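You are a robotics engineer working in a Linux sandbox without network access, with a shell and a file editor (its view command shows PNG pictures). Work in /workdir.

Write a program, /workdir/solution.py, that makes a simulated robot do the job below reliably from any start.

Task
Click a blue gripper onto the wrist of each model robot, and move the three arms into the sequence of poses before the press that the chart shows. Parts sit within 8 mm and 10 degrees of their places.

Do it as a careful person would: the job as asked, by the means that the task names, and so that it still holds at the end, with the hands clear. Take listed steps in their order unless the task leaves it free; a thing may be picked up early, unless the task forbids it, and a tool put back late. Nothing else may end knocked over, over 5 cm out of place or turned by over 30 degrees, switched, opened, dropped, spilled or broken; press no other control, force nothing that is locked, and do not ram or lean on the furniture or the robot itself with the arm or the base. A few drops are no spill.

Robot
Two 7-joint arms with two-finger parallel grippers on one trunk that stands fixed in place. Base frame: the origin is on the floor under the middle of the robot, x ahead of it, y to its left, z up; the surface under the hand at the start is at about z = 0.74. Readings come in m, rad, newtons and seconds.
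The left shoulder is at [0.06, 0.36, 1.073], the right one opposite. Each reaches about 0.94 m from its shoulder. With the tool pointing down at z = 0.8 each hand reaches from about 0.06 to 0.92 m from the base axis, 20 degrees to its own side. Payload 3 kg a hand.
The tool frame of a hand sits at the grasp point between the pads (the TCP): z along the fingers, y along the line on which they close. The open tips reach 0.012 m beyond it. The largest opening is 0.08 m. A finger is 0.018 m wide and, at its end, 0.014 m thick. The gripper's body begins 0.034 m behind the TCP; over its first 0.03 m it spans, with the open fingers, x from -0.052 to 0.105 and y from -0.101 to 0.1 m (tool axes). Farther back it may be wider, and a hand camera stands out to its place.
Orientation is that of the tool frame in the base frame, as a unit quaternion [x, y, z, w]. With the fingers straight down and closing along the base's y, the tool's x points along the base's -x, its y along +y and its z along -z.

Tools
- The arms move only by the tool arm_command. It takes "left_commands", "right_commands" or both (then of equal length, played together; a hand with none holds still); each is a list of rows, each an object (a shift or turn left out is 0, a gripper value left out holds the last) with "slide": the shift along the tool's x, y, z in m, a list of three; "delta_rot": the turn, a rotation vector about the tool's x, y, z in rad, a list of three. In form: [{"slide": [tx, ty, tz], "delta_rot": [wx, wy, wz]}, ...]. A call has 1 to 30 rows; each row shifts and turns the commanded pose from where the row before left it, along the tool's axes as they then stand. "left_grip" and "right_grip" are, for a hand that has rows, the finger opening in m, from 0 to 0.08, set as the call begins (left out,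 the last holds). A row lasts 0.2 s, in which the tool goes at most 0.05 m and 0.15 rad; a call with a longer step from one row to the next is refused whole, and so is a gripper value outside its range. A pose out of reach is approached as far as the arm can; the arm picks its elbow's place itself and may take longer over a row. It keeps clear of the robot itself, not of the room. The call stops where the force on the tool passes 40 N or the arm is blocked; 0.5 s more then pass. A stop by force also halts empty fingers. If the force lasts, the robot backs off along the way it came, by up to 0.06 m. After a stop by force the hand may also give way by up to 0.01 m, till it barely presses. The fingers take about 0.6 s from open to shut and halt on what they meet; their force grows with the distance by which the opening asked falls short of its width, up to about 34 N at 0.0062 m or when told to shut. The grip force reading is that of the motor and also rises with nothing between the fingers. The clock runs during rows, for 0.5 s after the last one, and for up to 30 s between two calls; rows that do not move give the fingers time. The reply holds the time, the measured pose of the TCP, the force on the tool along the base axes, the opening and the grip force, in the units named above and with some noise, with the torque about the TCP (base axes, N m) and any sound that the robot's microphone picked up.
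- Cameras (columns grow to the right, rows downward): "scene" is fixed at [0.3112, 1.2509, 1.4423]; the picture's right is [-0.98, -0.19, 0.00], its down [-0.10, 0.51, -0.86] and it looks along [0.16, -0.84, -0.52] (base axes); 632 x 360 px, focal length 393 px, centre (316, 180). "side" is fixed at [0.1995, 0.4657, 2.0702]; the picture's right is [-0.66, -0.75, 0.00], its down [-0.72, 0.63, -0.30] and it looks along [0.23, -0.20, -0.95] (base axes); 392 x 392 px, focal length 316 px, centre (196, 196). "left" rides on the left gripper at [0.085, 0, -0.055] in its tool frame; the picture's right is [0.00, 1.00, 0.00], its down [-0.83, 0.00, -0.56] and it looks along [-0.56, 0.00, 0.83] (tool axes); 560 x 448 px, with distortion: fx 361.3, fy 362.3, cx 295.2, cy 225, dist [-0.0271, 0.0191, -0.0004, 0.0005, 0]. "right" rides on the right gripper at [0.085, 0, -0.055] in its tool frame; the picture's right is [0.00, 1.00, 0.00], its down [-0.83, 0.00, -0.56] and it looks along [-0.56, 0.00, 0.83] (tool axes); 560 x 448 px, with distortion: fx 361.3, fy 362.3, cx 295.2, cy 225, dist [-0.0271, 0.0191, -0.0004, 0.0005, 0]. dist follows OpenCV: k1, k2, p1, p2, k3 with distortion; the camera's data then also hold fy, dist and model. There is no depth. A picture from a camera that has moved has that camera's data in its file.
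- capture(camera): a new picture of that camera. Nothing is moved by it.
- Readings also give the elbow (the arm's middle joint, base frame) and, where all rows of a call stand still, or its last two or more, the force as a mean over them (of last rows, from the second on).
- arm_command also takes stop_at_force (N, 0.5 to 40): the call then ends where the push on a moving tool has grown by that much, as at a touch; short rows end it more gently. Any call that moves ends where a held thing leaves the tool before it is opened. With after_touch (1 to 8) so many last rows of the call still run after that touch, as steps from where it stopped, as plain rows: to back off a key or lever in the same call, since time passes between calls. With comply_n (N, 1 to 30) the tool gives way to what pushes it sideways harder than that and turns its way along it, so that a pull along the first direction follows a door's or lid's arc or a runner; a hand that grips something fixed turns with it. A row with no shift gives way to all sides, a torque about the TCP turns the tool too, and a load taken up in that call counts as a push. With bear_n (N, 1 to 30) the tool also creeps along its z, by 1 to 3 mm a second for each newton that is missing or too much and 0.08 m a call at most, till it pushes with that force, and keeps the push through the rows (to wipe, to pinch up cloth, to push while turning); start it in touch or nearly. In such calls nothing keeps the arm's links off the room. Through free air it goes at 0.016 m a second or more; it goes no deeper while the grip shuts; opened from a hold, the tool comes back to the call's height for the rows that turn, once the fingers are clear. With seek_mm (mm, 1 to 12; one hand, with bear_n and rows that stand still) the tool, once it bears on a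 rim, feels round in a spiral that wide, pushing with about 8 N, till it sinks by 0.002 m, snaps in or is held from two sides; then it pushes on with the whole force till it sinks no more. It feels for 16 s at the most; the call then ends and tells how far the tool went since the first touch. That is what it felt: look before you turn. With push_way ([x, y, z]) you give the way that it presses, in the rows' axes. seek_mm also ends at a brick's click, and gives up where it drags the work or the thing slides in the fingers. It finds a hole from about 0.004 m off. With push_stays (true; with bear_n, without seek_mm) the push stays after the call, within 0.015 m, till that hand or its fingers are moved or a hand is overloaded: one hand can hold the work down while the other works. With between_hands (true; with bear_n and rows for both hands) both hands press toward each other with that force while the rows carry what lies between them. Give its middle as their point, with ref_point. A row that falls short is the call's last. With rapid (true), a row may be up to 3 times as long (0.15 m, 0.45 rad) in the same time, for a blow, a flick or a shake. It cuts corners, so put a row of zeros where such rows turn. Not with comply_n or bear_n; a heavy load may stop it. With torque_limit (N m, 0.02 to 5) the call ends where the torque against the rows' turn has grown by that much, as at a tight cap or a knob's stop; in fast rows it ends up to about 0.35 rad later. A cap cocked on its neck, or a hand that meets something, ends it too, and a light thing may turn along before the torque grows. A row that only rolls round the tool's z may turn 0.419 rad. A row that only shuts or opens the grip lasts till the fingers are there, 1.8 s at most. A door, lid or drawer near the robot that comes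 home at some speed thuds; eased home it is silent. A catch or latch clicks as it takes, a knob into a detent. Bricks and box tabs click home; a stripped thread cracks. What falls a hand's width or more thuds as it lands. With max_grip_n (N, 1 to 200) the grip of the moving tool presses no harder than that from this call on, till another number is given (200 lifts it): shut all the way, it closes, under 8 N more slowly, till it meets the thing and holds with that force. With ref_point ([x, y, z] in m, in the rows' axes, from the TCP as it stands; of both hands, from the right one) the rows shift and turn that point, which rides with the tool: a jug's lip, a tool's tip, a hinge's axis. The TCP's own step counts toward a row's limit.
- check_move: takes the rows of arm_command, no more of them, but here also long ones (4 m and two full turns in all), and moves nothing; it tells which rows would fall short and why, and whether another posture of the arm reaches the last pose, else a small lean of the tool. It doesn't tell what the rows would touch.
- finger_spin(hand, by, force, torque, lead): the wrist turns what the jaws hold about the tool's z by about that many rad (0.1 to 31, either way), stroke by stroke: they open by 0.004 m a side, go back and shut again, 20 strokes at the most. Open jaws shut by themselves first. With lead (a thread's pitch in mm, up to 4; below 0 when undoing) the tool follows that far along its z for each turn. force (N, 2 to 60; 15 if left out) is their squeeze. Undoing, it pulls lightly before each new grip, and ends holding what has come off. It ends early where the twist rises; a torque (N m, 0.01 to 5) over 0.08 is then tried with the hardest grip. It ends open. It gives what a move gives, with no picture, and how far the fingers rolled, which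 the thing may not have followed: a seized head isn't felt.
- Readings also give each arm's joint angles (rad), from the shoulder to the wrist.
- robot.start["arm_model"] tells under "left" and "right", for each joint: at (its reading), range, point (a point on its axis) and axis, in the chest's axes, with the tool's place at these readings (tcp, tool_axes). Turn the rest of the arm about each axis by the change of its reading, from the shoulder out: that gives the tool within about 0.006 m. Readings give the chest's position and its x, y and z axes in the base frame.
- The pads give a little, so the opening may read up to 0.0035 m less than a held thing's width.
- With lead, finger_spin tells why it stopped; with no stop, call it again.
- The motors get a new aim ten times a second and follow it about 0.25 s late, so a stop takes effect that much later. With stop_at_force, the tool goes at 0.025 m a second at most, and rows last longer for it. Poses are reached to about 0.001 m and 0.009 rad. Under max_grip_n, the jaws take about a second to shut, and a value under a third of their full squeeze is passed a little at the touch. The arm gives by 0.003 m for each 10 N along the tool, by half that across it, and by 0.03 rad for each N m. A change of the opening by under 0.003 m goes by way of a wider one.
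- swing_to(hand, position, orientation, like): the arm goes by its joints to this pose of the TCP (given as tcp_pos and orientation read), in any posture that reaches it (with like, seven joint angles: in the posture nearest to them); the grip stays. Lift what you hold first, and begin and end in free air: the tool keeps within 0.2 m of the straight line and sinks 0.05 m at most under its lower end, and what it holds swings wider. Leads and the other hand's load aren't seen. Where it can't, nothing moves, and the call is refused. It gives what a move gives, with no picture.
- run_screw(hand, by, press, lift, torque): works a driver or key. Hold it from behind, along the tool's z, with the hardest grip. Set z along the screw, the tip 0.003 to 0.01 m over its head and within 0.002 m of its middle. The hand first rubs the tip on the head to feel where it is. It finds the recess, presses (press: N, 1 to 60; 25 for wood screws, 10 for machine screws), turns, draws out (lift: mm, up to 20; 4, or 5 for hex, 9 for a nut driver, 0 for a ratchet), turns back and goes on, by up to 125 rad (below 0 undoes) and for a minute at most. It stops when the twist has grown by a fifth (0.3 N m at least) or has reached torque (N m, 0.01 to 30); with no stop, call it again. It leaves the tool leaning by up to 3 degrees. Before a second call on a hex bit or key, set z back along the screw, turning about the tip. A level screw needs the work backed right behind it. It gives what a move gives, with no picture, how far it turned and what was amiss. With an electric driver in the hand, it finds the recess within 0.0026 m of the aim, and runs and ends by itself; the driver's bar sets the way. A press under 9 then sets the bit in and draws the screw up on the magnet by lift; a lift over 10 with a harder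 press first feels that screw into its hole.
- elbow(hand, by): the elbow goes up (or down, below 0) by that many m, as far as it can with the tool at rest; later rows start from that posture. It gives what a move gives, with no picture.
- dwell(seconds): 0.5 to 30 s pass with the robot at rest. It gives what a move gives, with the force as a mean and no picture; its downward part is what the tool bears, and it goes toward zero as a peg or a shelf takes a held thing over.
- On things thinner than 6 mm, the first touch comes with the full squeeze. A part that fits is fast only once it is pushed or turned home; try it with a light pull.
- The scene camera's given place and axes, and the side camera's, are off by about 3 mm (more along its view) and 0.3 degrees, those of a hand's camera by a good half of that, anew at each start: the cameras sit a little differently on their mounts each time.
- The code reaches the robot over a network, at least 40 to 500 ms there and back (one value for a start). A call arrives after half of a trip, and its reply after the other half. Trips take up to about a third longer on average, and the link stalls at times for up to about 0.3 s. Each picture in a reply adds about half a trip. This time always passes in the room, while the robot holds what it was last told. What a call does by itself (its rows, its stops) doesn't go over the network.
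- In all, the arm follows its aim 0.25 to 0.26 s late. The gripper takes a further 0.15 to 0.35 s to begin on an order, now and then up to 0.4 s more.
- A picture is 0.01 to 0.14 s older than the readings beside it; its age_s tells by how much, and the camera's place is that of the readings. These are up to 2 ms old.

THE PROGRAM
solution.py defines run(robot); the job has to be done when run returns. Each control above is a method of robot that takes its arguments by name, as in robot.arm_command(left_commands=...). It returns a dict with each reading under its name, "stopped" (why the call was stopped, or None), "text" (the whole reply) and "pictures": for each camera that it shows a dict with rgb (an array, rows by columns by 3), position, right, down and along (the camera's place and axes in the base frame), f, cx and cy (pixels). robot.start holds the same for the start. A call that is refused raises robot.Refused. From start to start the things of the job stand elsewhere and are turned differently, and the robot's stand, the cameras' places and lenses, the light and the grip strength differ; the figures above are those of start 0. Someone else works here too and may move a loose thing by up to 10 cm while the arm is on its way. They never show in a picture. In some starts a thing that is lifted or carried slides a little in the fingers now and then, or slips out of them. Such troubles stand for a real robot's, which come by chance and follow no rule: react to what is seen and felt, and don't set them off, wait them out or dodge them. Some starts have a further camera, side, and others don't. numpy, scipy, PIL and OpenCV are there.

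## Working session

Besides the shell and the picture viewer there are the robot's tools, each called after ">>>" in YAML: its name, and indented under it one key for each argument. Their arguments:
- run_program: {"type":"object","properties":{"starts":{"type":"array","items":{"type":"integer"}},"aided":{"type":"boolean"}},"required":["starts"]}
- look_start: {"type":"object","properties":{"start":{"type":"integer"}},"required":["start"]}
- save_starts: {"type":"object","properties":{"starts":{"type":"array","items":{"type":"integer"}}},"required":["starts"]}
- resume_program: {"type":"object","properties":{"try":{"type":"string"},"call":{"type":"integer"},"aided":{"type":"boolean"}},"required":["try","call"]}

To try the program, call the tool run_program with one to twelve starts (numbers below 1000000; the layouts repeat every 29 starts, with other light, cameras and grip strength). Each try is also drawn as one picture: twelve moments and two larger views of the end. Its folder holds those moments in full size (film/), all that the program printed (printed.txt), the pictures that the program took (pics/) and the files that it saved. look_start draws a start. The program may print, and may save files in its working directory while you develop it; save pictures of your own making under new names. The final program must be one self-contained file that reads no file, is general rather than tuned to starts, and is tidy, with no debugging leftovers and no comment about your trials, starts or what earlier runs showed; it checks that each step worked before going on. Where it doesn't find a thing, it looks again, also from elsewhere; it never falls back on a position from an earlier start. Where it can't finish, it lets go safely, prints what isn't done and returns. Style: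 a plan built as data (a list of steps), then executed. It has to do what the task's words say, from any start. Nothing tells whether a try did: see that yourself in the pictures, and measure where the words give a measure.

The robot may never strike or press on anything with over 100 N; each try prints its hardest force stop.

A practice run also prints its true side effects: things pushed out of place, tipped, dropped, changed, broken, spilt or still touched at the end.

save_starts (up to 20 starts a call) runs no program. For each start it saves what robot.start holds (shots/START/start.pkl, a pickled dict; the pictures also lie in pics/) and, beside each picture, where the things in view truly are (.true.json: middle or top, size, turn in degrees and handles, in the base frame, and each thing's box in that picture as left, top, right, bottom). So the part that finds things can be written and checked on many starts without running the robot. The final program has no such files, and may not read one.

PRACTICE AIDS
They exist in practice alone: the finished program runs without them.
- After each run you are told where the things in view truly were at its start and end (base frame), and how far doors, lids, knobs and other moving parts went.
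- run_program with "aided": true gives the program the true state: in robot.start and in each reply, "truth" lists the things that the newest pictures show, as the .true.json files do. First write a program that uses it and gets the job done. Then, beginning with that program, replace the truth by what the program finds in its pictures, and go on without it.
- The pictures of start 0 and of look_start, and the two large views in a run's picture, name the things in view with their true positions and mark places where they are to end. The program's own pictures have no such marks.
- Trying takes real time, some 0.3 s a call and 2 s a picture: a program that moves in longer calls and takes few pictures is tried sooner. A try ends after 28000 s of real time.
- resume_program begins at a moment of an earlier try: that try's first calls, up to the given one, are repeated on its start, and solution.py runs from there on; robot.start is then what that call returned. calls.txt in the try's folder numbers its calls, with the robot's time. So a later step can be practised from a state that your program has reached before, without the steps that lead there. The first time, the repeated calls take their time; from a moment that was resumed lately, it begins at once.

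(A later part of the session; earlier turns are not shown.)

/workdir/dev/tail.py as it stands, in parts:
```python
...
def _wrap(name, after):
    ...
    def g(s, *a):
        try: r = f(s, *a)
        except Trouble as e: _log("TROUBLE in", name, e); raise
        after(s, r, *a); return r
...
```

```bash
cd /workdir; for s in 1 3 6 8 11 22 25 28; do echo "== $s"; awk '/stroke A/{exit} {print}' runs/013_start$s/log.txt | grep -v "cell\|measure\|picked\|clicked\|1 rows.*o 0.03" | sed 's/; the commanded.*measured one//; s/TROUBLE in//' | awk '!/no gripper is seen/ || n++<1' | grep -v "no loose" | cut -c1-170 | head -26; done
```

```text
== 1
[42 t71] see pic 9 est-true [ 0.5  0.7 -0. ] tilt 0
[44 t74] see pic 10 est-true [ 0.7  0.8 -0. ] tilt 0
[50 t83] in hand pic 11 left [-0.4  0.   0.6] tilt 0.1 est-true [ 0.4  0.2 -0.6] tilt 0
[56 t93] in hand pic 12 left [ 0.2  0.  -0.1] tilt 0.0 est-true [ 0.4  0.6 -0.1] tilt 1
[60 t100]    left 10 rows [0.4709 0.6656 0.9645] F [ 0.8  1.6 12.1] o 0.039  ['heard: snap']
[69 t119] swing left like off 0.12 []
[78 t133] see pic 15 est-true [ 1.   0.7 -0. ] tilt 0
[80 t137] see pic 16 None
[80 t137]  pick the gripper is no longer where it was seen
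[95 t166] see pic 18 est-true [ 0.4  0.7 -0. ] tilt 0
[97 t169] see pic 19 est-true [ 0.1  0.7 -0. ] tilt 0
[107 t182] in hand pic 20 left [-0.7  0.   0.6] tilt -0.2 est-true [ 0.7 -0.4 -1. ] tilt 0
[111 t189] in hand pic 21 left [-0.2  0.  -0.2] tilt -0.5 est-true [-0.6  0.  -0.1] tilt 0
[115 t196]    left 10 rows [0.4696 0.465  0.9641] F [4.7 3.7 6.7] o 0.0385  ['heard: snap']
[130 t223] see pic 24 est-true [-0.4  0.7  0. ] tilt 0
[132 t226] see pic 25 est-true [-0.3  0.7  0. ] tilt 0
[142 t240] in hand pic 26 left [-0.8  0.   0.9] tilt 22.4 est-true [-0.4  0.1 -0.9] tilt 1
[145 t244]    left 1 rows [0.4708 0.2561 1.0177] F [-0.1  0.3 -0.3] o 0.0002  
[159 t270] see pic 28 est-true [-0.1 -0.1 -0. ] tilt 0
[161 t274] see pic 29 est-true [-0.9 -0.  -0.1] tilt 0
[169 t284] in hand pic 30 left [-1.  0.  0.] tilt -0.4 est-true [ 0.6  0.5 -0.5] tilt 0
[174 t293] in hand pic 31 left [-0.8 -0.  -0.1] tilt 0.1 est-true [-0.2  0.2 -0.2] tilt 1
[178 t299]    left 10 rows [0.4693 0.2648 0.964 ] F [ 0.2  2.8 11.9] o 0.0386  ['heard: snap']
[202 t346]    left 30 rows [0.4246 0.5829 0.934 ] F [-3.7  1.9 -2.6] o 0.036  ['heard: click']
[203 t348]    left 8 rows [0.4488 0.579  0.9335] F [-2.5  4.3  0.7] o 0.036  ['heard: click']
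== 3
[40 t60] see pic 9 None
[40 t60]  pick the gripper is no longer where it was seen
[57 t98] see pic 11 est-true [-0.3 -0.3  0. ] tilt 0
[59 t102] see pic 12 est-true [-0.3 -0.3  0. ] tilt 0
[65 t110] in hand pic 13 left [-1.5 -0.   0.7] tilt 0.5 est-true [ 1.1 -0.3 -1.2] tilt 0
[72 t122] in hand pic 14 left [-0.8  0.   0.5] tilt 0.2 est-true [ 0.6  0.1 -0.5] tilt 0
[76 t128]    left 10 rows [0.621  0.4151 0.9645] F [-0.4 -1.6  7.2] o 0.0383  ['heard: snap']
[85 t146] swing left like off 0.22 []
[95 t163] see pic 17 est-true [1.2 0.6 0. ] tilt 0
[97 t166] see pic 18 est-true [1.  0.4 0. ] tilt 0
[105 t176] in hand pic 19 left [-0.8 -0.   1.4] tilt 22.5 est-true [ 1.2 -0.  -0.3] tilt 0
[109 t182] in hand pic 20 left [-0.5 -0.   1.2] tilt 21.9 est-true [ 1.2 -0.2 -0. ] tilt 0
[113 t189]    left 10 rows [0.6211 0.2148 0.9657] F [ 0.  -3.   5.8] o 0.0389  ['heard: snap']
[132 t230] see pic 23 est-true [-0.2 -0.6  0. ] tilt 0
[134 t233] see pic 24 est-true [ 0.3 -0.7  0.2] tilt 0
[142 t243] in hand pic 25 right [-0.1 -0.   0.3] tilt -1.0 est-true [-0.5 -0.1  0. ] tilt 0
[148 t251] in hand pic 26 right [ 0.5 -0.  -0.4] tilt -1.0 est-true [-0.9  0.2  1.3] tilt 1
[152 t257]    right 10 rows [0.622  0.0154 0.9646] F [-1.1 -5.  10.8] o 0.0387  ['heard: snap']
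[174 t299]    left 30 rows [0.5721 0.3351 0.9275] F [-2.6  1.8 -0.4] o 0.0362  ['heard: click']
[175 t301]    left 9 rows [0.6    0.3301 0.9274] F [-4.9  2.2  0.5] o 0.0362  ['heard: click']
== 6
[39 t80] see pic 9 est-true [-0.8  0.9 -0. ] tilt 0
[41 t84] see pic 10 est-true [-0.9  0.9 -0. ] tilt 0
[46 t92] in hand pic 11 left [-0.6  0.   2.2] tilt 22.8 est-true [-0.5 -0.  -1.1] tilt 0
[52 t103] in hand pic 12 left [0.2 0.  1.7] tilt 23.4 est-true [-1.  -0.3 -0.2] tilt 0
[54 t108]    left 10 rows [0.521  0.3651 0.9651] F [-1.8  0.2  7.7] o 0.038  ['heard: snap']
[73 t144] see pic 15 est-true [1.4 0.  0. ] tilt 0
[75 t148] see pic 16 est-true [ 1.4 -0.   0. ] tilt 0
[83 t159] in hand pic 17 right [-1.8  0.  -0.5] tilt 2.7 est-true [ 2.3 -0.8 -0.3] tilt 1
[89 t171] in hand pic 18 right [-0.3  0.  -0.7] tilt -0.1 est-true [0.2 0.4 0.5] tilt 3
[92 t177]    right 10 rows [0.5211 0.1651 0.9639] F [ 1.2 -4.   7.3] o 0.0377  ['heard: snap']
[111 t212] see pic 21 est-true [0.6 0.1 0. ] tilt 0
[113 t216] see pic 22 est-true [0.3 0.2 0. ] tilt 0
[121 t228] in hand pic 23 right [-0.1  0.   0.9] tilt -0.7 est-true [ 1.2 -0.1 -0. ] tilt 1
[127 t237] in hand pic 24 right [-0.4  0.   0.6] tilt 0.0 est-true [ 1.  -0.1 -0.3] tilt 1
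[131 t244]    right 10 rows [ 0.521  -0.0346  0.9647] F [-1.1 -2.3  6.2] o 0.0383  ['heard: snap']
[152 t290]    left 30 rows [0.4724 0.2857 0.9272] F [-2.6 -3.3  1.8] o 0.036  ['heard: click']
[153 t292]    left 9 rows [0.4998 0.2809 0.9273] F [-4.7 -4.6  4.2] o 0.036  ['heard: click']
== 8
[39 t56] see pic 9 est-true [ 0.4 -0.6  0. ] tilt 0
[41 t59] see pic 10 est-true [ 0.1 -0.6  0. ] tilt 0
[50 t71] in hand pic 11 left [-1.1 -0.  -0.4] tilt -0.1 est-true [-0.3  0.2 -0.2] tilt 0
[56 t81] in hand pic 12 left [-0.7 -0.  -0.4] tilt -0.1 est-true [-0.5 -0.6 -0.2] tilt 0
[58 t85]    left 10 rows [0.57   0.4145 0.964 ] F [-2.6 -4.1  8. ] o 0.0384  ['heard: snap']
[74 t111] see pic 15 est-true [ 0.2  1.1 -0. ] tilt 0
[76 t114] see pic 16 est-true [-0.1  1.3 -0. ] tilt 0
[85 t125] in hand pic 17 left [-1.2  0.  -0.1] tilt 0.4 est-true [-0.2 -0.1 -0. ] tilt 0
[89 t132] in hand pic 18 left [-1.2  0.  -0.1] tilt 0.3 est-true [-0.6  0.1 -0.3] tilt 0
[91 t137]    left 10 rows [0.57   0.2161 0.9642] F [-2.7  4.4  6.2] o 0.0383  ['heard: snap']
[111 t171] see pic 21 est-true [ 0.4  0.6 -0. ] tilt 0
[113 t175] see pic 22 est-true [ 0.6  0.4 -0.1] tilt 0
[120 t184]  in_hand no gripper is seen between the fingers
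[144 t211] end cpu 18
== 11
[39 t61] see pic 9 est-true [0.2 0.1 0. ] tilt 0
[41 t65] see pic 10 est-true [ 0.1 -0.4  0.1] tilt 0
[49 t76] in hand pic 11 left [-0.   0.   0.6] tilt 0.4 est-true [-0.3 -0.6 -0.9] tilt 0
[55 t86] in hand pic 12 left [ 0.8 -0.  -0.1] tilt 0.1 est-true [-0.7 -0.7  0.1] tilt 0
[59 t93]    left 10 rows [0.6211 0.4151 0.9643] F [-1.7 -4.5  6.7] o 0.0379  ['heard: snap']
[66 t108] swing left like off 0.14 []
[77 t134] see pic 15 est-true [-1.4  1.4 -0. ] tilt 0
[79 t137] see pic 16 est-true [-1.9  1.2 -0.1] tilt 0
[85 t146] in hand pic 17 right [-4.1  0.   2.7] tilt 0.3 est-true [ 1.7 -0.4 -3.2] tilt 0
[91 t157] in hand pic 18 right [-2.   0.   0.7] tilt -0.4 est-true [ 0.5 -0.3 -0.9] tilt 1
[95 t160] in hand pic 19 right [-2.4  0.   0.8] tilt -0.3 est-true [-0.4  0.2 -1.4] tilt 0
[99 t168]    right 10 rows [ 0.4486 -0.047   0.7565] F [-0.4 -0.3  1.6] o 0.0383 stopped in row 10 (right hand): the force on the tool changed by as much as was asked; th
[101 t172] put down right
[109 t187] see pic 20 est-true [-0.2  0.2 -0. ] tilt 0
[111 t191] see pic 21 est-true [-0.   0.3  0. ] tilt 0
[118 t202]    left 1 rows [ 0.4502 -0.0434  0.8374] F [-0.2 -0.3 -0.2] o 0.0001  
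[160 t276] see pic 30 est-true [-1.3  0.6 -0. ] tilt 0
[162 t279] see pic 31 est-true [-1.6  0.7 -0.2] tilt 0
[170 t290] in hand pic 32 right [-3.3  0.   1.4] tilt 0.1 est-true [ 0.8 -0.3 -2.2] tilt 0
[176 t299] in hand pic 33 right [-2.3  0.   0.6] tilt -0.0 est-true [ 0.6  0.7 -1.5] tilt 1
[182 t304] in hand pic 34 right [-2.4  0.   0.3] tilt 0.1 est-true [ 0.7  0.4 -1. ] tilt 0
[186 t307] in hand pic 35 right [-2.2  0.   0.3] tilt -0.1 est-true [ 0.2  0.1 -0.7] tilt 0
[190 t314]    right 10 rows [ 0.4487 -0.0463  0.7559] F [ 0.4 -0.2 -0.4] o 0.0379 stopped in row 10 (right hand): the force on the tool changed by as much as was asked; t
[192 t318] put down right
[200 t335] see pic 36 est-true [0.2 0.7 0. ] tilt 0
[202 t338] see pic 37 est-true [ 0.1  0.8 -0. ] tilt 0
== 22
[39 t58] see pic 9 est-true [-0.4  0.4  0. ] tilt 0
[41 t61] see pic 10 est-true [-0.5  0.  -0. ] tilt 0
[49 t70] in hand pic 11 left [-0.3  0.  -0.7] tilt 0.1 est-true [-0.  -0.4 -0.2] tilt 0
[57 t82] in hand pic 12 left [-0.4  0.  -0.4] tilt 0.1 est-true [ 0.4 -0.  -0.1] tilt 0
[61 t89]    left 10 rows [0.5204 0.4649 0.9638] F [-0.9 -2.4  9.6] o 0.0389  ['heard: snap']
[77 t117] see pic 15 est-true [ 0.3 -0.2 -0. ] tilt 0
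[79 t120] see pic 16 est-true [ 0.1  0.1 -0.1] tilt 0
[87 t130] in hand pic 17 left [-1.  -0.   0.9] tilt -0.2 est-true [ 0.  -1.1 -0.8] tilt 0
[91 t136] in hand pic 18 left [-0.6 -0.   0.5] tilt -0.1 est-true [ 0.4 -0.2 -0.9] tilt 0
[95 t143]    left 10 rows [0.5212 0.2651 0.9643] F [-2.7 -1.2  8.1] o 0.0385  ['heard: snap']
[114 t176] see pic 21 est-true [-0.4  0.3 -0. ] tilt 0
[116 t180] see pic 22 est-true [-0.3  0.3 -0. ] tilt 0
[122 t187] in hand pic 23 left [-1.4 -0.   2.5] tilt 21.5 est-true [-0.4 -0.8 -2. ] tilt 0
[127 t194] in hand pic 24 left [-0.5  0.   1.7] tilt 22.6 est-true [-0.5 -0.6 -1.3] tilt 1
[131 t200]    left 10 rows [0.524  0.0652 0.9741] F [-0.4 -0.3  0.5] o 0.039 stopped in row 8 (left hand): the force on the tool changed by as much as was asked; the comm
[131 t200]  click_on the gripper did not click home
[134 t203] in hand pic 25 left [-0.6 -0.   1.4] tilt 22.5 est-true [-0.1 -0.1 -0.9] tilt 1
[138 t205] in hand pic 26 left [-0.4 -0.   1.8] tilt 22.5 est-true [ 0.5 -0.4 -0.6] tilt 0
[142 t211]    left 10 rows [0.5211 0.0648 0.965 ] F [-2.5 -2.5  7. ] o 0.039  ['heard: snap']
[170 t261]    left 30 rows [0.4749 0.3826 0.9274] F [-4.  -1.2  1.9] o 0.0362  ['heard: click']
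[171 t263]    left 8 rows [0.4999 0.3795 0.928 ] F [-4.  -5.8  4. ] o 0.0362  ['heard: click']
== 25
[39 t68] see pic 9 est-true [ 0. -1.  0.] tilt 0
[41 t72] see pic 10 est-true [ 0.2 -1.  -0. ] tilt 0
[50 t85] in hand pic 11 left [ 0.1 -0.   0.2] tilt 0.4 est-true [-0.5 -0.9  0.5] tilt 1
[56 t96] in hand pic 12 left [ 0.  -0.   0.2] tilt -0.2 est-true [-0.  -0.6 -0. ] tilt 1
[60 t104]    left 10 rows [0.5204 0.5145 0.9646] F [-1.  -0.8  8. ] o 0.038  ['heard: snap']
[76 t134] see pic 15 est-true [ 0.3 -0.4  0. ] tilt 0
[78 t137] see pic 16 est-true [-0.3 -0.2 -0. ] tilt 0
[87 t151] in hand pic 17 left [ 0.1  0.  -0.2] tilt -0.6 est-true [ 0.4 -0.1 -0.2] tilt 0
[93 t161]  in_hand no gripper is seen between the fingers
[111 t187] in hand pic 24 left [ 0.6  0.  -0.2] tilt -2.6 est-true [ 0.1  0.3 -0.3] tilt 0
[123 t202] end cpu 17
== 28
[44 t70] see pic 9 est-true [ 1.3 -0.7  0.1] tilt 0
[46 t74] see pic 10 est-true [ 1.4 -0.7  0.2] tilt 0
[55 t87] in hand pic 11 right [ 0.6 -0.  -1.7] tilt -0.7 est-true [0.7 0.1 1.2] tilt 0
[62 t102] in hand pic 12 right [ 0.8 -0.  -1.3] tilt -0.5 est-true [1.  0.1 1.3] tilt 1
[65 t108]    right 10 rows [0.4715 0.3154 0.9645] F [-0.6 -0.6  8.4] o 0.0388  ['heard: snap']
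[84 t144] see pic 15 est-true [0.  0.2 0. ] tilt 0
[86 t147] see pic 16 est-true [-0.2  0.2 -0. ] tilt 0
[94 t159] in hand pic 17 left [-0.9  0.   0.1] tilt 0.7 est-true [ 0.3 -0.3 -0.4] tilt 0
[99 t168]  in_hand no gripper is seen between the fingers
[123 t202] end cpu 15
```

```bash
cd /workdir; ls; ls runs | tail -20; wc -l parts/*.py; cat dev/build.sh
```

```text
dev
main.py
parts
pics
runs
shots
solution.py
start0
v
004_start0
005_start0
006_start0
007_start0
008_start0
009_start0
010_start1
010_start1011
010_start35
010_start4
011_start0
012_start0
013_start1
013_start11
013_start22
013_start25
013_start28
013_start3
013_start6
013_start8
  100 parts/10_head.py
  154 parts/20_vision.py
   92 parts/25_disc.py
   77 parts/27_find.py
  168 parts/30_space.py
  184 parts/40_arm.py
   49 parts/50_grasps.py
  322 parts/60_job.py
   41 parts/70_plan.py
 1187 total
#!/bin/bash
cd /workdir; cat parts/*.py > main.py
if [ "$1" = dev ]; then cat main.py dev/tail.py > solution.py; fi
if [ "$1" = final ]; then cp main.py solution.py; fi
```

```bash
cd /workdir; cat parts/10_head.py parts/20_vision.py
```

```text
"""Clicks a blue gripper onto each of three model robots, then poses them as the chart shows.

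The models are found by the dials on their joints. Every grasp is chosen at run time from a
set of hand postures by reach and clearance, and every step is checked before the next one.
"""
import itertools
from collections import namedtuple

import cv2
import numpy as np
from scipy.optimize import least_squares
from scipy.spatial.transform import Rotation

# ---------------------------------------------------------------------------------------------
# The job. A pose is (turn, shoulder, elbow, wrist) in degrees, as on the chart and the dials.
# ---------------------------------------------------------------------------------------------

FOLDED = (0, -45, 135, -90)
CHART = {"A": (90, 45, 135, 0), "B": (0, 0, 90, 90), "C": (-90, -45, 90, -90)}
JOINT_RANGE = np.array([(-90, 90), (-45, 45), (45, 135), (-90, 90)], float)
POSE_TOLERANCE = np.array([2.5, 2.5, 2.5, 5.0])

# ---------------------------------------------------------------------------------------------
# Sizes in metres. The cell's frame lies on the floor under the axis of model B, x to the press.
# ---------------------------------------------------------------------------------------------

TABLE_Z = 0.74
PLATE_Z = 0.748
SHOULDER_Z = 0.838
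MODEL_Y = {"A": 0.2, "B": 0.0, "C": -0.2}
UPPER_ARM, FOREARM = 0.12, 0.105
DIALS = ((0.0225, 0.0255), (0.0200, 0.0183), (0.0145, 0.0128))  # radius, offset from mid-plane
FLANGE_FACE = 0.025  # from the wrist's pivot
PIN_LENGTH = 0.009
DISC_RADIUS, DISC_THICKNESS = 0.020, 0.004
DISC_HEIGHT = 0.0165  # the disc's middle over the foot of the blue gripper's socket
CUP_HEIGHT = 0.010  # the cups' lips over the disc's middle
DISC_REACH = FLANGE_FACE + DISC_HEIGHT

UP = np.array([0.0, 0.0, 1.0])
DOWN = np.diag([-1.0, 1.0, -1.0])  # the tool's axes with the fingers straight down


class Trouble(Exception):
    """A step that could not be done."""


def turn(axis, degrees):
    c, s = np.cos(np.radians(degrees)), np.sin(np.radians(degrees))
    return np.array({"x": [[1, 0, 0], [0, c, -s], [0, s, c]],
                     "y": [[c, 0, s], [0, 1, 0], [-s, 0, c]],
                     "z": [[c, -s, 0], [s, c, 0], [0, 0, 1]]}[axis], float)


def unit(vector):
    return vector / np.linalg.norm(vector, axis=-1, keepdims=True)


def across(axis):
    """Two unit vectors square to the axis and to each other."""
    first = unit(np.cross(axis, np.eye(3)[np.argmin(np.abs(axis))]))
    return first, np.cross(axis, first)


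def circle(centre, axis, radius, count=48):
    first, second = across(axis)
    angles = np.linspace(0, 2 * np.pi, count, endpoint=False)[:, None]
    return centre + radius * (np.cos(angles) * first + np.sin(angles) * second)


class Pose(namedtuple("Pose", "point axes")):
    """A place and its axes (the columns) in the base frame."""

    def at(self, local):
        return self.point + np.asarray(local, float) @ self.axes.T

    def local(self, points):
        return (points - self.point) @ self.axes

    def shifted(self, shift):
        return Pose(self.point + shift, self.axes)

    def backed(self, distance):
        return self.shifted(-distance * self.axes[:, 2])


def cell_frame(x, y, yaw):
    return Pose(np.array([x, y, 0.0]), turn("z", yaw))


def links(cell, name, joints):
    """Frames of a model's shoulder, elbow, wrist and blue disc: y along the hinge, z outward."""
    plane = cell.axes @ turn("z", joints[0])
    point, frames = cell.at([0, MODEL_Y[name], SHOULDER_Z]), []
    for lean, length in zip(np.cumsum(joints[1:]), (UPPER_ARM, FOREARM, DISC_REACH)):
        frames.append(Pose(point, plane @ turn("y", lean)))
        point = frames[-1].at([0, 0, length])
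    return frames + [Pose(point, frames[-1].axes)]


# ---------------------------------------------------------------------------------------------
# Seeing
# ---------------------------------------------------------------------------------------------

class View:
    """One picture of a hand's camera. The mount is that camera's shared, fitted error."""

    def __init__(self, picture, hand, mount):
        self.hand, self.mount = hand, mount
        self.given = Pose(np.array(picture["position"], float),
                          np.array([picture[k] for k in ("right", "down", "along")], float).T)
        self.focal = np.array([picture["f"], picture.get("fy", picture["f"])], float)
        self.centre = np.array([picture["cx"], picture["cy"]], float)
        self.distortion = np.array(picture.get("dist", np.zeros(5)), float)
        red, green, blue = cv2.split(cv2.GaussianBlur(picture["rgb"].astype(np.float32), (0, 0), 0.6))
        self.size = np.array(red.shape[::-1])
        self.light = np.minimum(np.minimum(red, green), blue)
        orange = ((red > 1.7 * green + 5) & (red > 2.0 * blue + 5)).astype(np.float32)
        filled = cv2.morphologyEx(orange, cv2.MORPH_CLOSE, cv2.getStructuringElement(cv2.MORPH_ELLIPSE, (25, 25)))
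        self.body = cv2.GaussianBlur(filled, (0, 0), 2)
        self.blueness = blue - np.maximum(1.15 * green, red)
        self.blue = (self.blueness > 12) & (blue > 1.5 * green)

    def camera(self, mount=None):
        mount = self.mount if mount is None else mount
        return Pose(self.given.at(mount[:3]), self.given.axes @ Rotation.from_rotvec(mount[3:]).as_matrix())

    def project(self, points, mount=None):
        local = self.camera(mount).local(np.asarray(points, float))
        x, y = np.moveaxis(local[..., :2] / np.maximum(local[..., 2:], 1e-3), -1, 0)
        k1, k2, p1, p2, k3 = self.distortion
        r2 = np.minimum(x * x + y * y, 2.0)
        gain = 1 + r2 * (k1 + r2 * (k2 + r2 * k3))
        flat = np.stack([x * gain + 2 * p1 * x * y + p2 * (r2 + 2 * x * x),
                         y * gain + 2 * p2 * x * y + p1 * (r2 + 2 * y * y)], -1)
        return flat * self.focal + self.centre

    def on_level(self, pixel, height):
        """The point at this height that the pixel shows."""
        flat = cv2.undistortPoints(((pixel - self.centre) / self.focal).reshape(1, 1, 2), np.eye(3), self.distortion)
        camera = self.camera()
        ray = camera.axes @ np.append(flat.ravel(), 1)
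        return camera.point + ray * (height - camera.point[2]) / min(ray[2], -1e-3)

    def shows(self, pixels, margin=0):
        return np.all((pixels >= margin) & (pixels <= self.size - 1 - margin), axis=-1)

    def sample(self, image, points):
        """The image's values where the points appear; NaN outside the picture."""
        pixels = self.project(points)
        column, row = np.moveaxis(np.rint(np.clip(pixels, 0, self.size - 1)).astype(int), -1, 0)
        return np.where(self.shows(pixels), image[row, column], np.nan)


def shell_points(cell, name, joints):
    """Points just inside the outline of a model's orange parts."""
    shoulder, elbow, wrist, _ = links(cell, name, joints)
    points = [circle(shoulder.point - 0.05 * UP, UP, 0.026, 6)]
    for frame, (radius, offset) in zip((shoulder, elbow, wrist), DIALS):
        for side in (-1, 1):
            points.append(circle(frame.at([0, side * (offset - 0.002), 0]), frame.axes[:, 1], radius - 0.002, 4))
    points += [shoulder.at([(x, y, 0.06) for x in (-0.016, 0.016) for y in (-0.015, 0.015)]),
               elbow.at([(0, y, 0.06) for y in (-0.009, 0.009)])]
    return np.vstack(points)


def search_cell(views):
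    """The cell's rough place: where three folded models cover orange and the gaps between don't."""
    xs, ys = np.meshgrid(np.arange(0.3, 0.8, 0.005), np.arange(-0.3, 0.75, 0.005))
    shifts = np.stack([xs.ravel(), ys.ravel(), np.zeros(xs.size)], -1)[:, None]
    best = (0.0, None)
    for yaw in (0, -5, 5, -10, 10):
        cell = cell_frame(0, 0, yaw)
        shell = np.vstack([shell_points(cell, name, FOLDED) for name in MODEL_Y])
        gaps = np.vstack([shell[::5] + side * cell.axes[:, 1] for side in (-0.1, 0.1)])
        score = sum(np.nansum(view.sample(view.body, shifts + shell) - 0.5, axis=1)
                    - np.nansum(view.sample(view.body, shifts + gaps), axis=1) for view in views)
        if score.max() > best[0]:
            best = (score.max(), np.append(shifts[score.argmax(), 0, :2], yaw))
    return best[1] if best[0] > 12 else None


def match_dial(view, centre, normal, radius, reach):
    """The pixel of a dial's middle, looked for within reach of the expected place, or None."""
    sight = view.camera().point - centre
    if unit(sight) @ normal < 0.3 or not view.shows(view.project(circle(centre, normal, radius, 8))).all():
        return None
    step = 0.0005
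    first, second = across(normal)
    size, slack = int((radius + 0.0012) / step), int(reach / step)
    u, v = np.meshgrid(*2 * [np.arange(-size - slack, size + slack + 1) * step])
    pixels = view.project(centre + u[..., None] * first + v[..., None] * second).astype(np.float32)
    patch = cv2.remap(view.light, pixels[..., 0], pixels[..., 1], cv2.INTER_LINEAR)
    distance = np.hypot(u, v)[slack:-slack, slack:-slack]
    face = cv2.GaussianBlur(((distance > 0.12 * radius) & (distance < radius)).astype(np.float32), (0, 0), 1.5)
    weight = (distance < 0.35 * radius) + 0.5 * (np.abs(distance - radius + 0.001) < 0.0022)
    score = np.nan_to_num(cv2.matchTemplate(patch, face, cv2.TM_CCOEFF_NORMED, mask=weight.astype(np.float32)),
                          nan=0, posinf=0, neginf=0)
    row, column = np.unravel_index(score.argmax(), score.shape)
    if score[row, column] < 0.6 or not (0 < row < 2 * slack and 0 < column < 2 * slack):
        return None
    offset = [index - slack + 0.5 * (a - c) / min(a - 2 * b + c, -1e-6) for index, (a, b, c) in
              ((column, score[row, column - 1:column + 2]), (row, score[row - 1:row + 2, column]))]
    return view.project(centre + step * (offset[0] * first + offset[1] * second))


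Sighting = namedtuple("Sighting", "view name joint side pixel")


def dial_centre(frames, joint, side):
    return frames[joint].at([0, side * DIALS[joint][1], 0])


def sight_dials(views, cell, poses, reach):
    found = []
    for name, joints in poses.items():
        frames = links(cell, name, joints)
        for view, joint, side in itertools.product(views, range(3), (-1, 1)):
            pixel = match_dial(view, dial_centre(frames, joint, side), side * frames[joint].axes[:, 1],
                               DIALS[joint][0], reach)
            if pixel is not None:
                found.append(Sighting(view, name, joint, side, pixel))
    return found


def dial_misses(sightings, cell, poses, mounts=None):
    frames = {name: links(cell, name, joints) for name, joints in poses.items()}
    return np.array([s.view.project(dial_centre(frames[s.name], s.joint, s.side), mounts and mounts[s.view.hand])
                     - s.pixel for s in sightings]).reshape(-1, 2)


def fit_cell(views, place, poses, mounts):
    """Refines the cell's place and, in place, both cameras' mounts. Also returns the dials that agree."""
    spread = np.tile([0.002] * 3 + [0.004] * 3, 2)

    def unpack(values):
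        errors = values[3:] * spread
        return cell_frame(*values[:3]), {"left": errors[:6], "right": errors[6:]}

    def misses(values):
        cell, trial = unpack(values)
        return np.append(dial_misses(sightings, cell, poses, trial).ravel() / 0.4, values[3:])

    values = np.append(place, np.zeros(12))
    for reach in (0.014, 0.006, 0.004):
        sightings = sight_dials(views, cell_frame(*values[:3]), poses, reach)
        values = least_squares(misses, values, loss="soft_l1", f_scale=1.5, x_scale=[0.001, 0.001, 0.2] + [1] * 12).x
        for hand, mount in unpack(values)[1].items():
            mounts[hand][:] = mount
    cell = cell_frame(*values[:3])
    errors = np.linalg.norm(dial_misses(sightings, cell, poses), axis=1)
    return cell, [s for s, error in zip(sightings, errors) if error < 2]
```

```bash
cd /workdir; cat parts/25_disc.py parts/27_find.py
```

```text
Blob = namedtuple("Blob", "view middle area extent edge")
COMPASS = circle(np.zeros(3), UP, 1, 32)[:, :2]


def blue_blobs(view):
    """Blue patches, each with its edge and how far it extends in every direction of the compass."""
    joined = cv2.dilate(view.blue.astype(np.uint8), np.ones((5, 5), np.uint8))
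    count, labels, boxes, _ = cv2.connectedComponentsWithStats(joined)
    blobs = []
    for label in range(1, count):
        left, top, width, height, _ = boxes[label]
        window = np.s_[top:top + height, left:left + width]
        inside = labels[window] == label
        core = inside & view.blue[window]
        if core.sum() < 25:
            continue
        fine = cv2.resize(view.blueness[window] * inside, None, fx=4, fy=4, interpolation=cv2.INTER_LINEAR)
        filled = (fine > 0.3 * np.median(view.blueness[window][core])).astype(np.uint8)
        contours = [line for line in cv2.findContours(filled, cv2.RETR_LIST, cv2.CHAIN_APPROX_NONE)[0] if len(line) > 20]
        if contours:
            edge = (np.vstack(contours)[:, 0] + 0.5) / 4 - 0.5 + (left, top)
            extent = (edge @ COMPASS.T).max(axis=0)
            blobs.append(Blob(view, 2 * extent @ COMPASS / len(COMPASS), core.sum(), extent, edge[::len(edge) // 200 + 1]))
    return blobs


def outline_misses(blob, centre, axis):
    """By how many mm the patch extends beyond a disc of this place and axis, in each direction."""
    rims = np.vstack([circle(centre + side * DISC_THICKNESS / 2 * axis, axis, DISC_RADIUS) for side in (-1, 1)])
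    extent = (blob.view.project(rims) @ COMPASS.T).max(axis=0)
    return (blob.extent - extent) * 1000 * blob.view.camera().local(centre)[2] / blob.view.focal[0]


def fit_disc(blobs, disc_at, guess, scale):
    """Fits the values from which disc_at makes a centre and an axis. Also returns the share of the
    outline that agrees. Hidden parts of the rim only fall short, so a shortfall counts for little."""
    def misses(values):
        return np.concatenate([outline_misses(blob, *disc_at(values * scale)) for blob in blobs])

    def weighed(values):
        miss = misses(values)
        return np.where(miss > 0, miss, miss / np.sqrt(1 + np.abs(miss) / 0.3))

    values = least_squares(weighed, np.asarray(guess, float) / scale, diff_step=None, loss="soft_l1", max_nfev=40).x
    return values * scale, np.mean(np.abs(misses(values)) < 1.0)


def revolved(profile, shift=0):
    """Points on a convex part with this profile of heights and radii in mm."""
    return np.vstack([circle(height * UP, UP, radius, 20) for height, radius in profile]) / 1000 + shift


DISC_SHAPE = revolved([(-2.7, 18.3), (-1.0, 20.0), (1.4, 20.0), (3.1, 18.3)])
SOCKET_SHAPES = np.array([revolved([(-16.5, 10.5), (-2.7, 10.5)])])
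CUP_SHAPES = np.array([revolved(profile, shift) for shift in circle(np.zeros(3), UP, 0.0134, 6)
                       for profile in ([(3.1, 1.9), (6.0, 1.9)], [(6.0, 1.9), (10.1, 4.6)])])


def edge_misses(blob, pose):
    """By how many pixels each point of the patch's edge lies outside the blue that a gripper shows
    in this pose: its disc less the cups or the socket, whichever is in front."""
    def outside(shapes):
        extents = (blob.view.project(pose.at(shapes)) @ COMPASS.T).max(axis=1)
        return (blob.edge @ COMPASS.T - extents[:, None]).max(axis=-1).min(axis=0)

    in_front = CUP_SHAPES if pose.local(blob.view.camera().point)[2] > 0 else SOCKET_SHAPES
    return np.maximum(outside(DISC_SHAPE[None]) + 0.3, -outside(in_front) - 0.5)


def fit_shape(blobs, guesses, spread):
    """A gripper's pose from near by, and the share of the edges that agrees with it. The spread tells
    how unsure a guess is: in mm along its x, y and z, and in degrees about its x and y."""
    def pose_of(guess, values):
        tilt = cv2.Rodrigues(np.radians(np.append(values[3:5], 0)))[0]
        return Pose(guess.at(values[:3] / 1000), guess.axes @ tilt @ turn("z", values[5]))

    def misses(values, guess):
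        return np.concatenate([edge_misses(blob, pose_of(guess, values)) for blob in blobs])

    def weighed(values, guess):
        miss = misses(values, guess)
        return np.append(miss / np.sqrt(1 + np.abs(miss) / 0.7), 3 * values[:5] / spread)

    def refined(guess, values, effort):
        fit = least_squares(weighed, values, args=(guess,), x_scale=[1, 1, 1, 3, 3, 5], max_nfev=effort)
        return fit.cost, guess, fit.x

    trials = [refined(guess, np.array([0, 0, 0, 0, 0, spin + 1.0]), 6) for guess in guesses for spin in (0, 20, 40)]
    _, guess, values = refined(*min(trials, key=lambda trial: trial[0])[1:], 20)
    return pose_of(guess, values), np.mean(np.abs(misses(values, guess)) < 1.5)


Disc = namedtuple("Disc", "centre axis")  # the axis points from the socket to the cups


def patch_at(view, point, radius):
    """The blue patches whose middle lies within this distance of the line of sight to the point."""
    pixel, scale = view.project(point), view.focal[0] / max(view.camera().local(point)[2], 1e-3)
    return [blob for blob in blue_blobs(view) if np.linalg.norm(blob.middle - pixel) < radius * scale]


def standing_disc(blob, height):
    """The gripper that this patch shows if it stands upright with its disc at this height, else None."""
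    guess = blob.view.on_level(blob.middle, height)
    place, share = fit_disc([blob], lambda xy: (np.append(xy, height), UP), guess[:2], 0.001)
    return Disc(np.append(place, height), UP) if share > 0.6 else None


def standing_near(view, disc):
    """The exact place of a gripper that still stands about where it was seen, else None."""
    blobs = patch_at(view, disc.centre, 0.008)
    if not blobs:
        return None
    pose, share = fit_shape(blobs[:1], [Pose(view.on_level(blobs[0].middle, disc.centre[2]), np.eye(3))], (9, 9, 0.3, 0.5, 0.5))
    return Disc(pose.point, UP) if share > 0.7 else None


def held_disc(view, tool, expected):
    """The gripper between the fingers, in the tool's frame, or None."""
    blobs = patch_at(view, tool.point, 0.025)
    if not blobs:
        return None
    blob = max(blobs, key=lambda blob: blob.area)
    sight = tool.local(view.on_level(blob.middle, tool.at(expected.centre)[2]))
    lean = np.degrees(np.arctan2(-expected.axis[0], -expected.axis[2]))
    guesses = [Pose(tool.at((sight + expected.centre) / 2), tool.axes @ turn("y", tilt) @ DOWN)
               for tilt in (lean, lean - 25, lean + 25)]
    pose, share = fit_shape([blob], guesses, (9, 2, 9, 5, 30))
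    return Disc(tool.local(pose.point) * (1, 0, 1), pose.axes[:, 2] @ tool.axes) if share > 0.6 else None


def likely_poses(views, cell, name):
    """The poses on a coarse grid in which the model covers the most orange."""
    grid = [(*joints, 0) for joints in itertools.product(*(np.arange(low, high + 1, 11.25) for low, high in JOINT_RANGE[:3]))]
    points = np.array([shell_points(cell, name, joints) for joints in grid])
    score = sum(np.nansum(view.sample(view.body, points), axis=1) for view in views)
    return [grid[index] for index in np.argsort(-score)[:10]]


def fit_arm(views, cell, name, guess):
    """Turn, shoulder and elbow from the dials on elbow and wrist, or None if they aren't near the guess."""
    def misses(values):
        return np.append(dial_misses(sightings, cell, {name: (*values, 0)}), 0.01 * (values - guess[:3]))

    joints = np.array(guess[:3], float)
    for reach in (0.016, 0.005):
        sightings = [s for s in sight_dials(views, cell, {name: (*joints, 0)}, reach) if s.joint > 0]
        joints = least_squares(misses, joints, loss="soft_l1").x
    errors = np.linalg.norm(dial_misses(sightings, cell, {name: (*joints, 0)}), axis=1)
    agreeing = [s.joint for s, error in zip(sightings, errors) if error < 2.5]
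    return joints if agreeing.count(1) >= 1 and agreeing.count(2) >= 2 else None


def fit_wrist(views, cell, name, joints):
    """The wrist's angle from the blue gripper on it, or None if none is seen there."""
    def disc_at(values):
        disc = links(cell, name, (*joints, values[0]))[3]
        return disc.point, disc.axes[:, 2]

    wrist = links(cell, name, (*joints, 0))[2].point
    blobs = [max(near, key=lambda blob: blob.area) for near in (patch_at(view, wrist, 0.05) for view in views) if near]
    if not blobs:
        return None
    guess = min(range(-90, 91, 5), key=lambda angle: sum(
        np.linalg.norm(blob.view.project(disc_at([angle])[0]) - blob.middle) for blob in blobs))
    values, share = fit_disc(blobs, disc_at, [guess], 2.0)
    return values[0] if share > 0.4 else None
```

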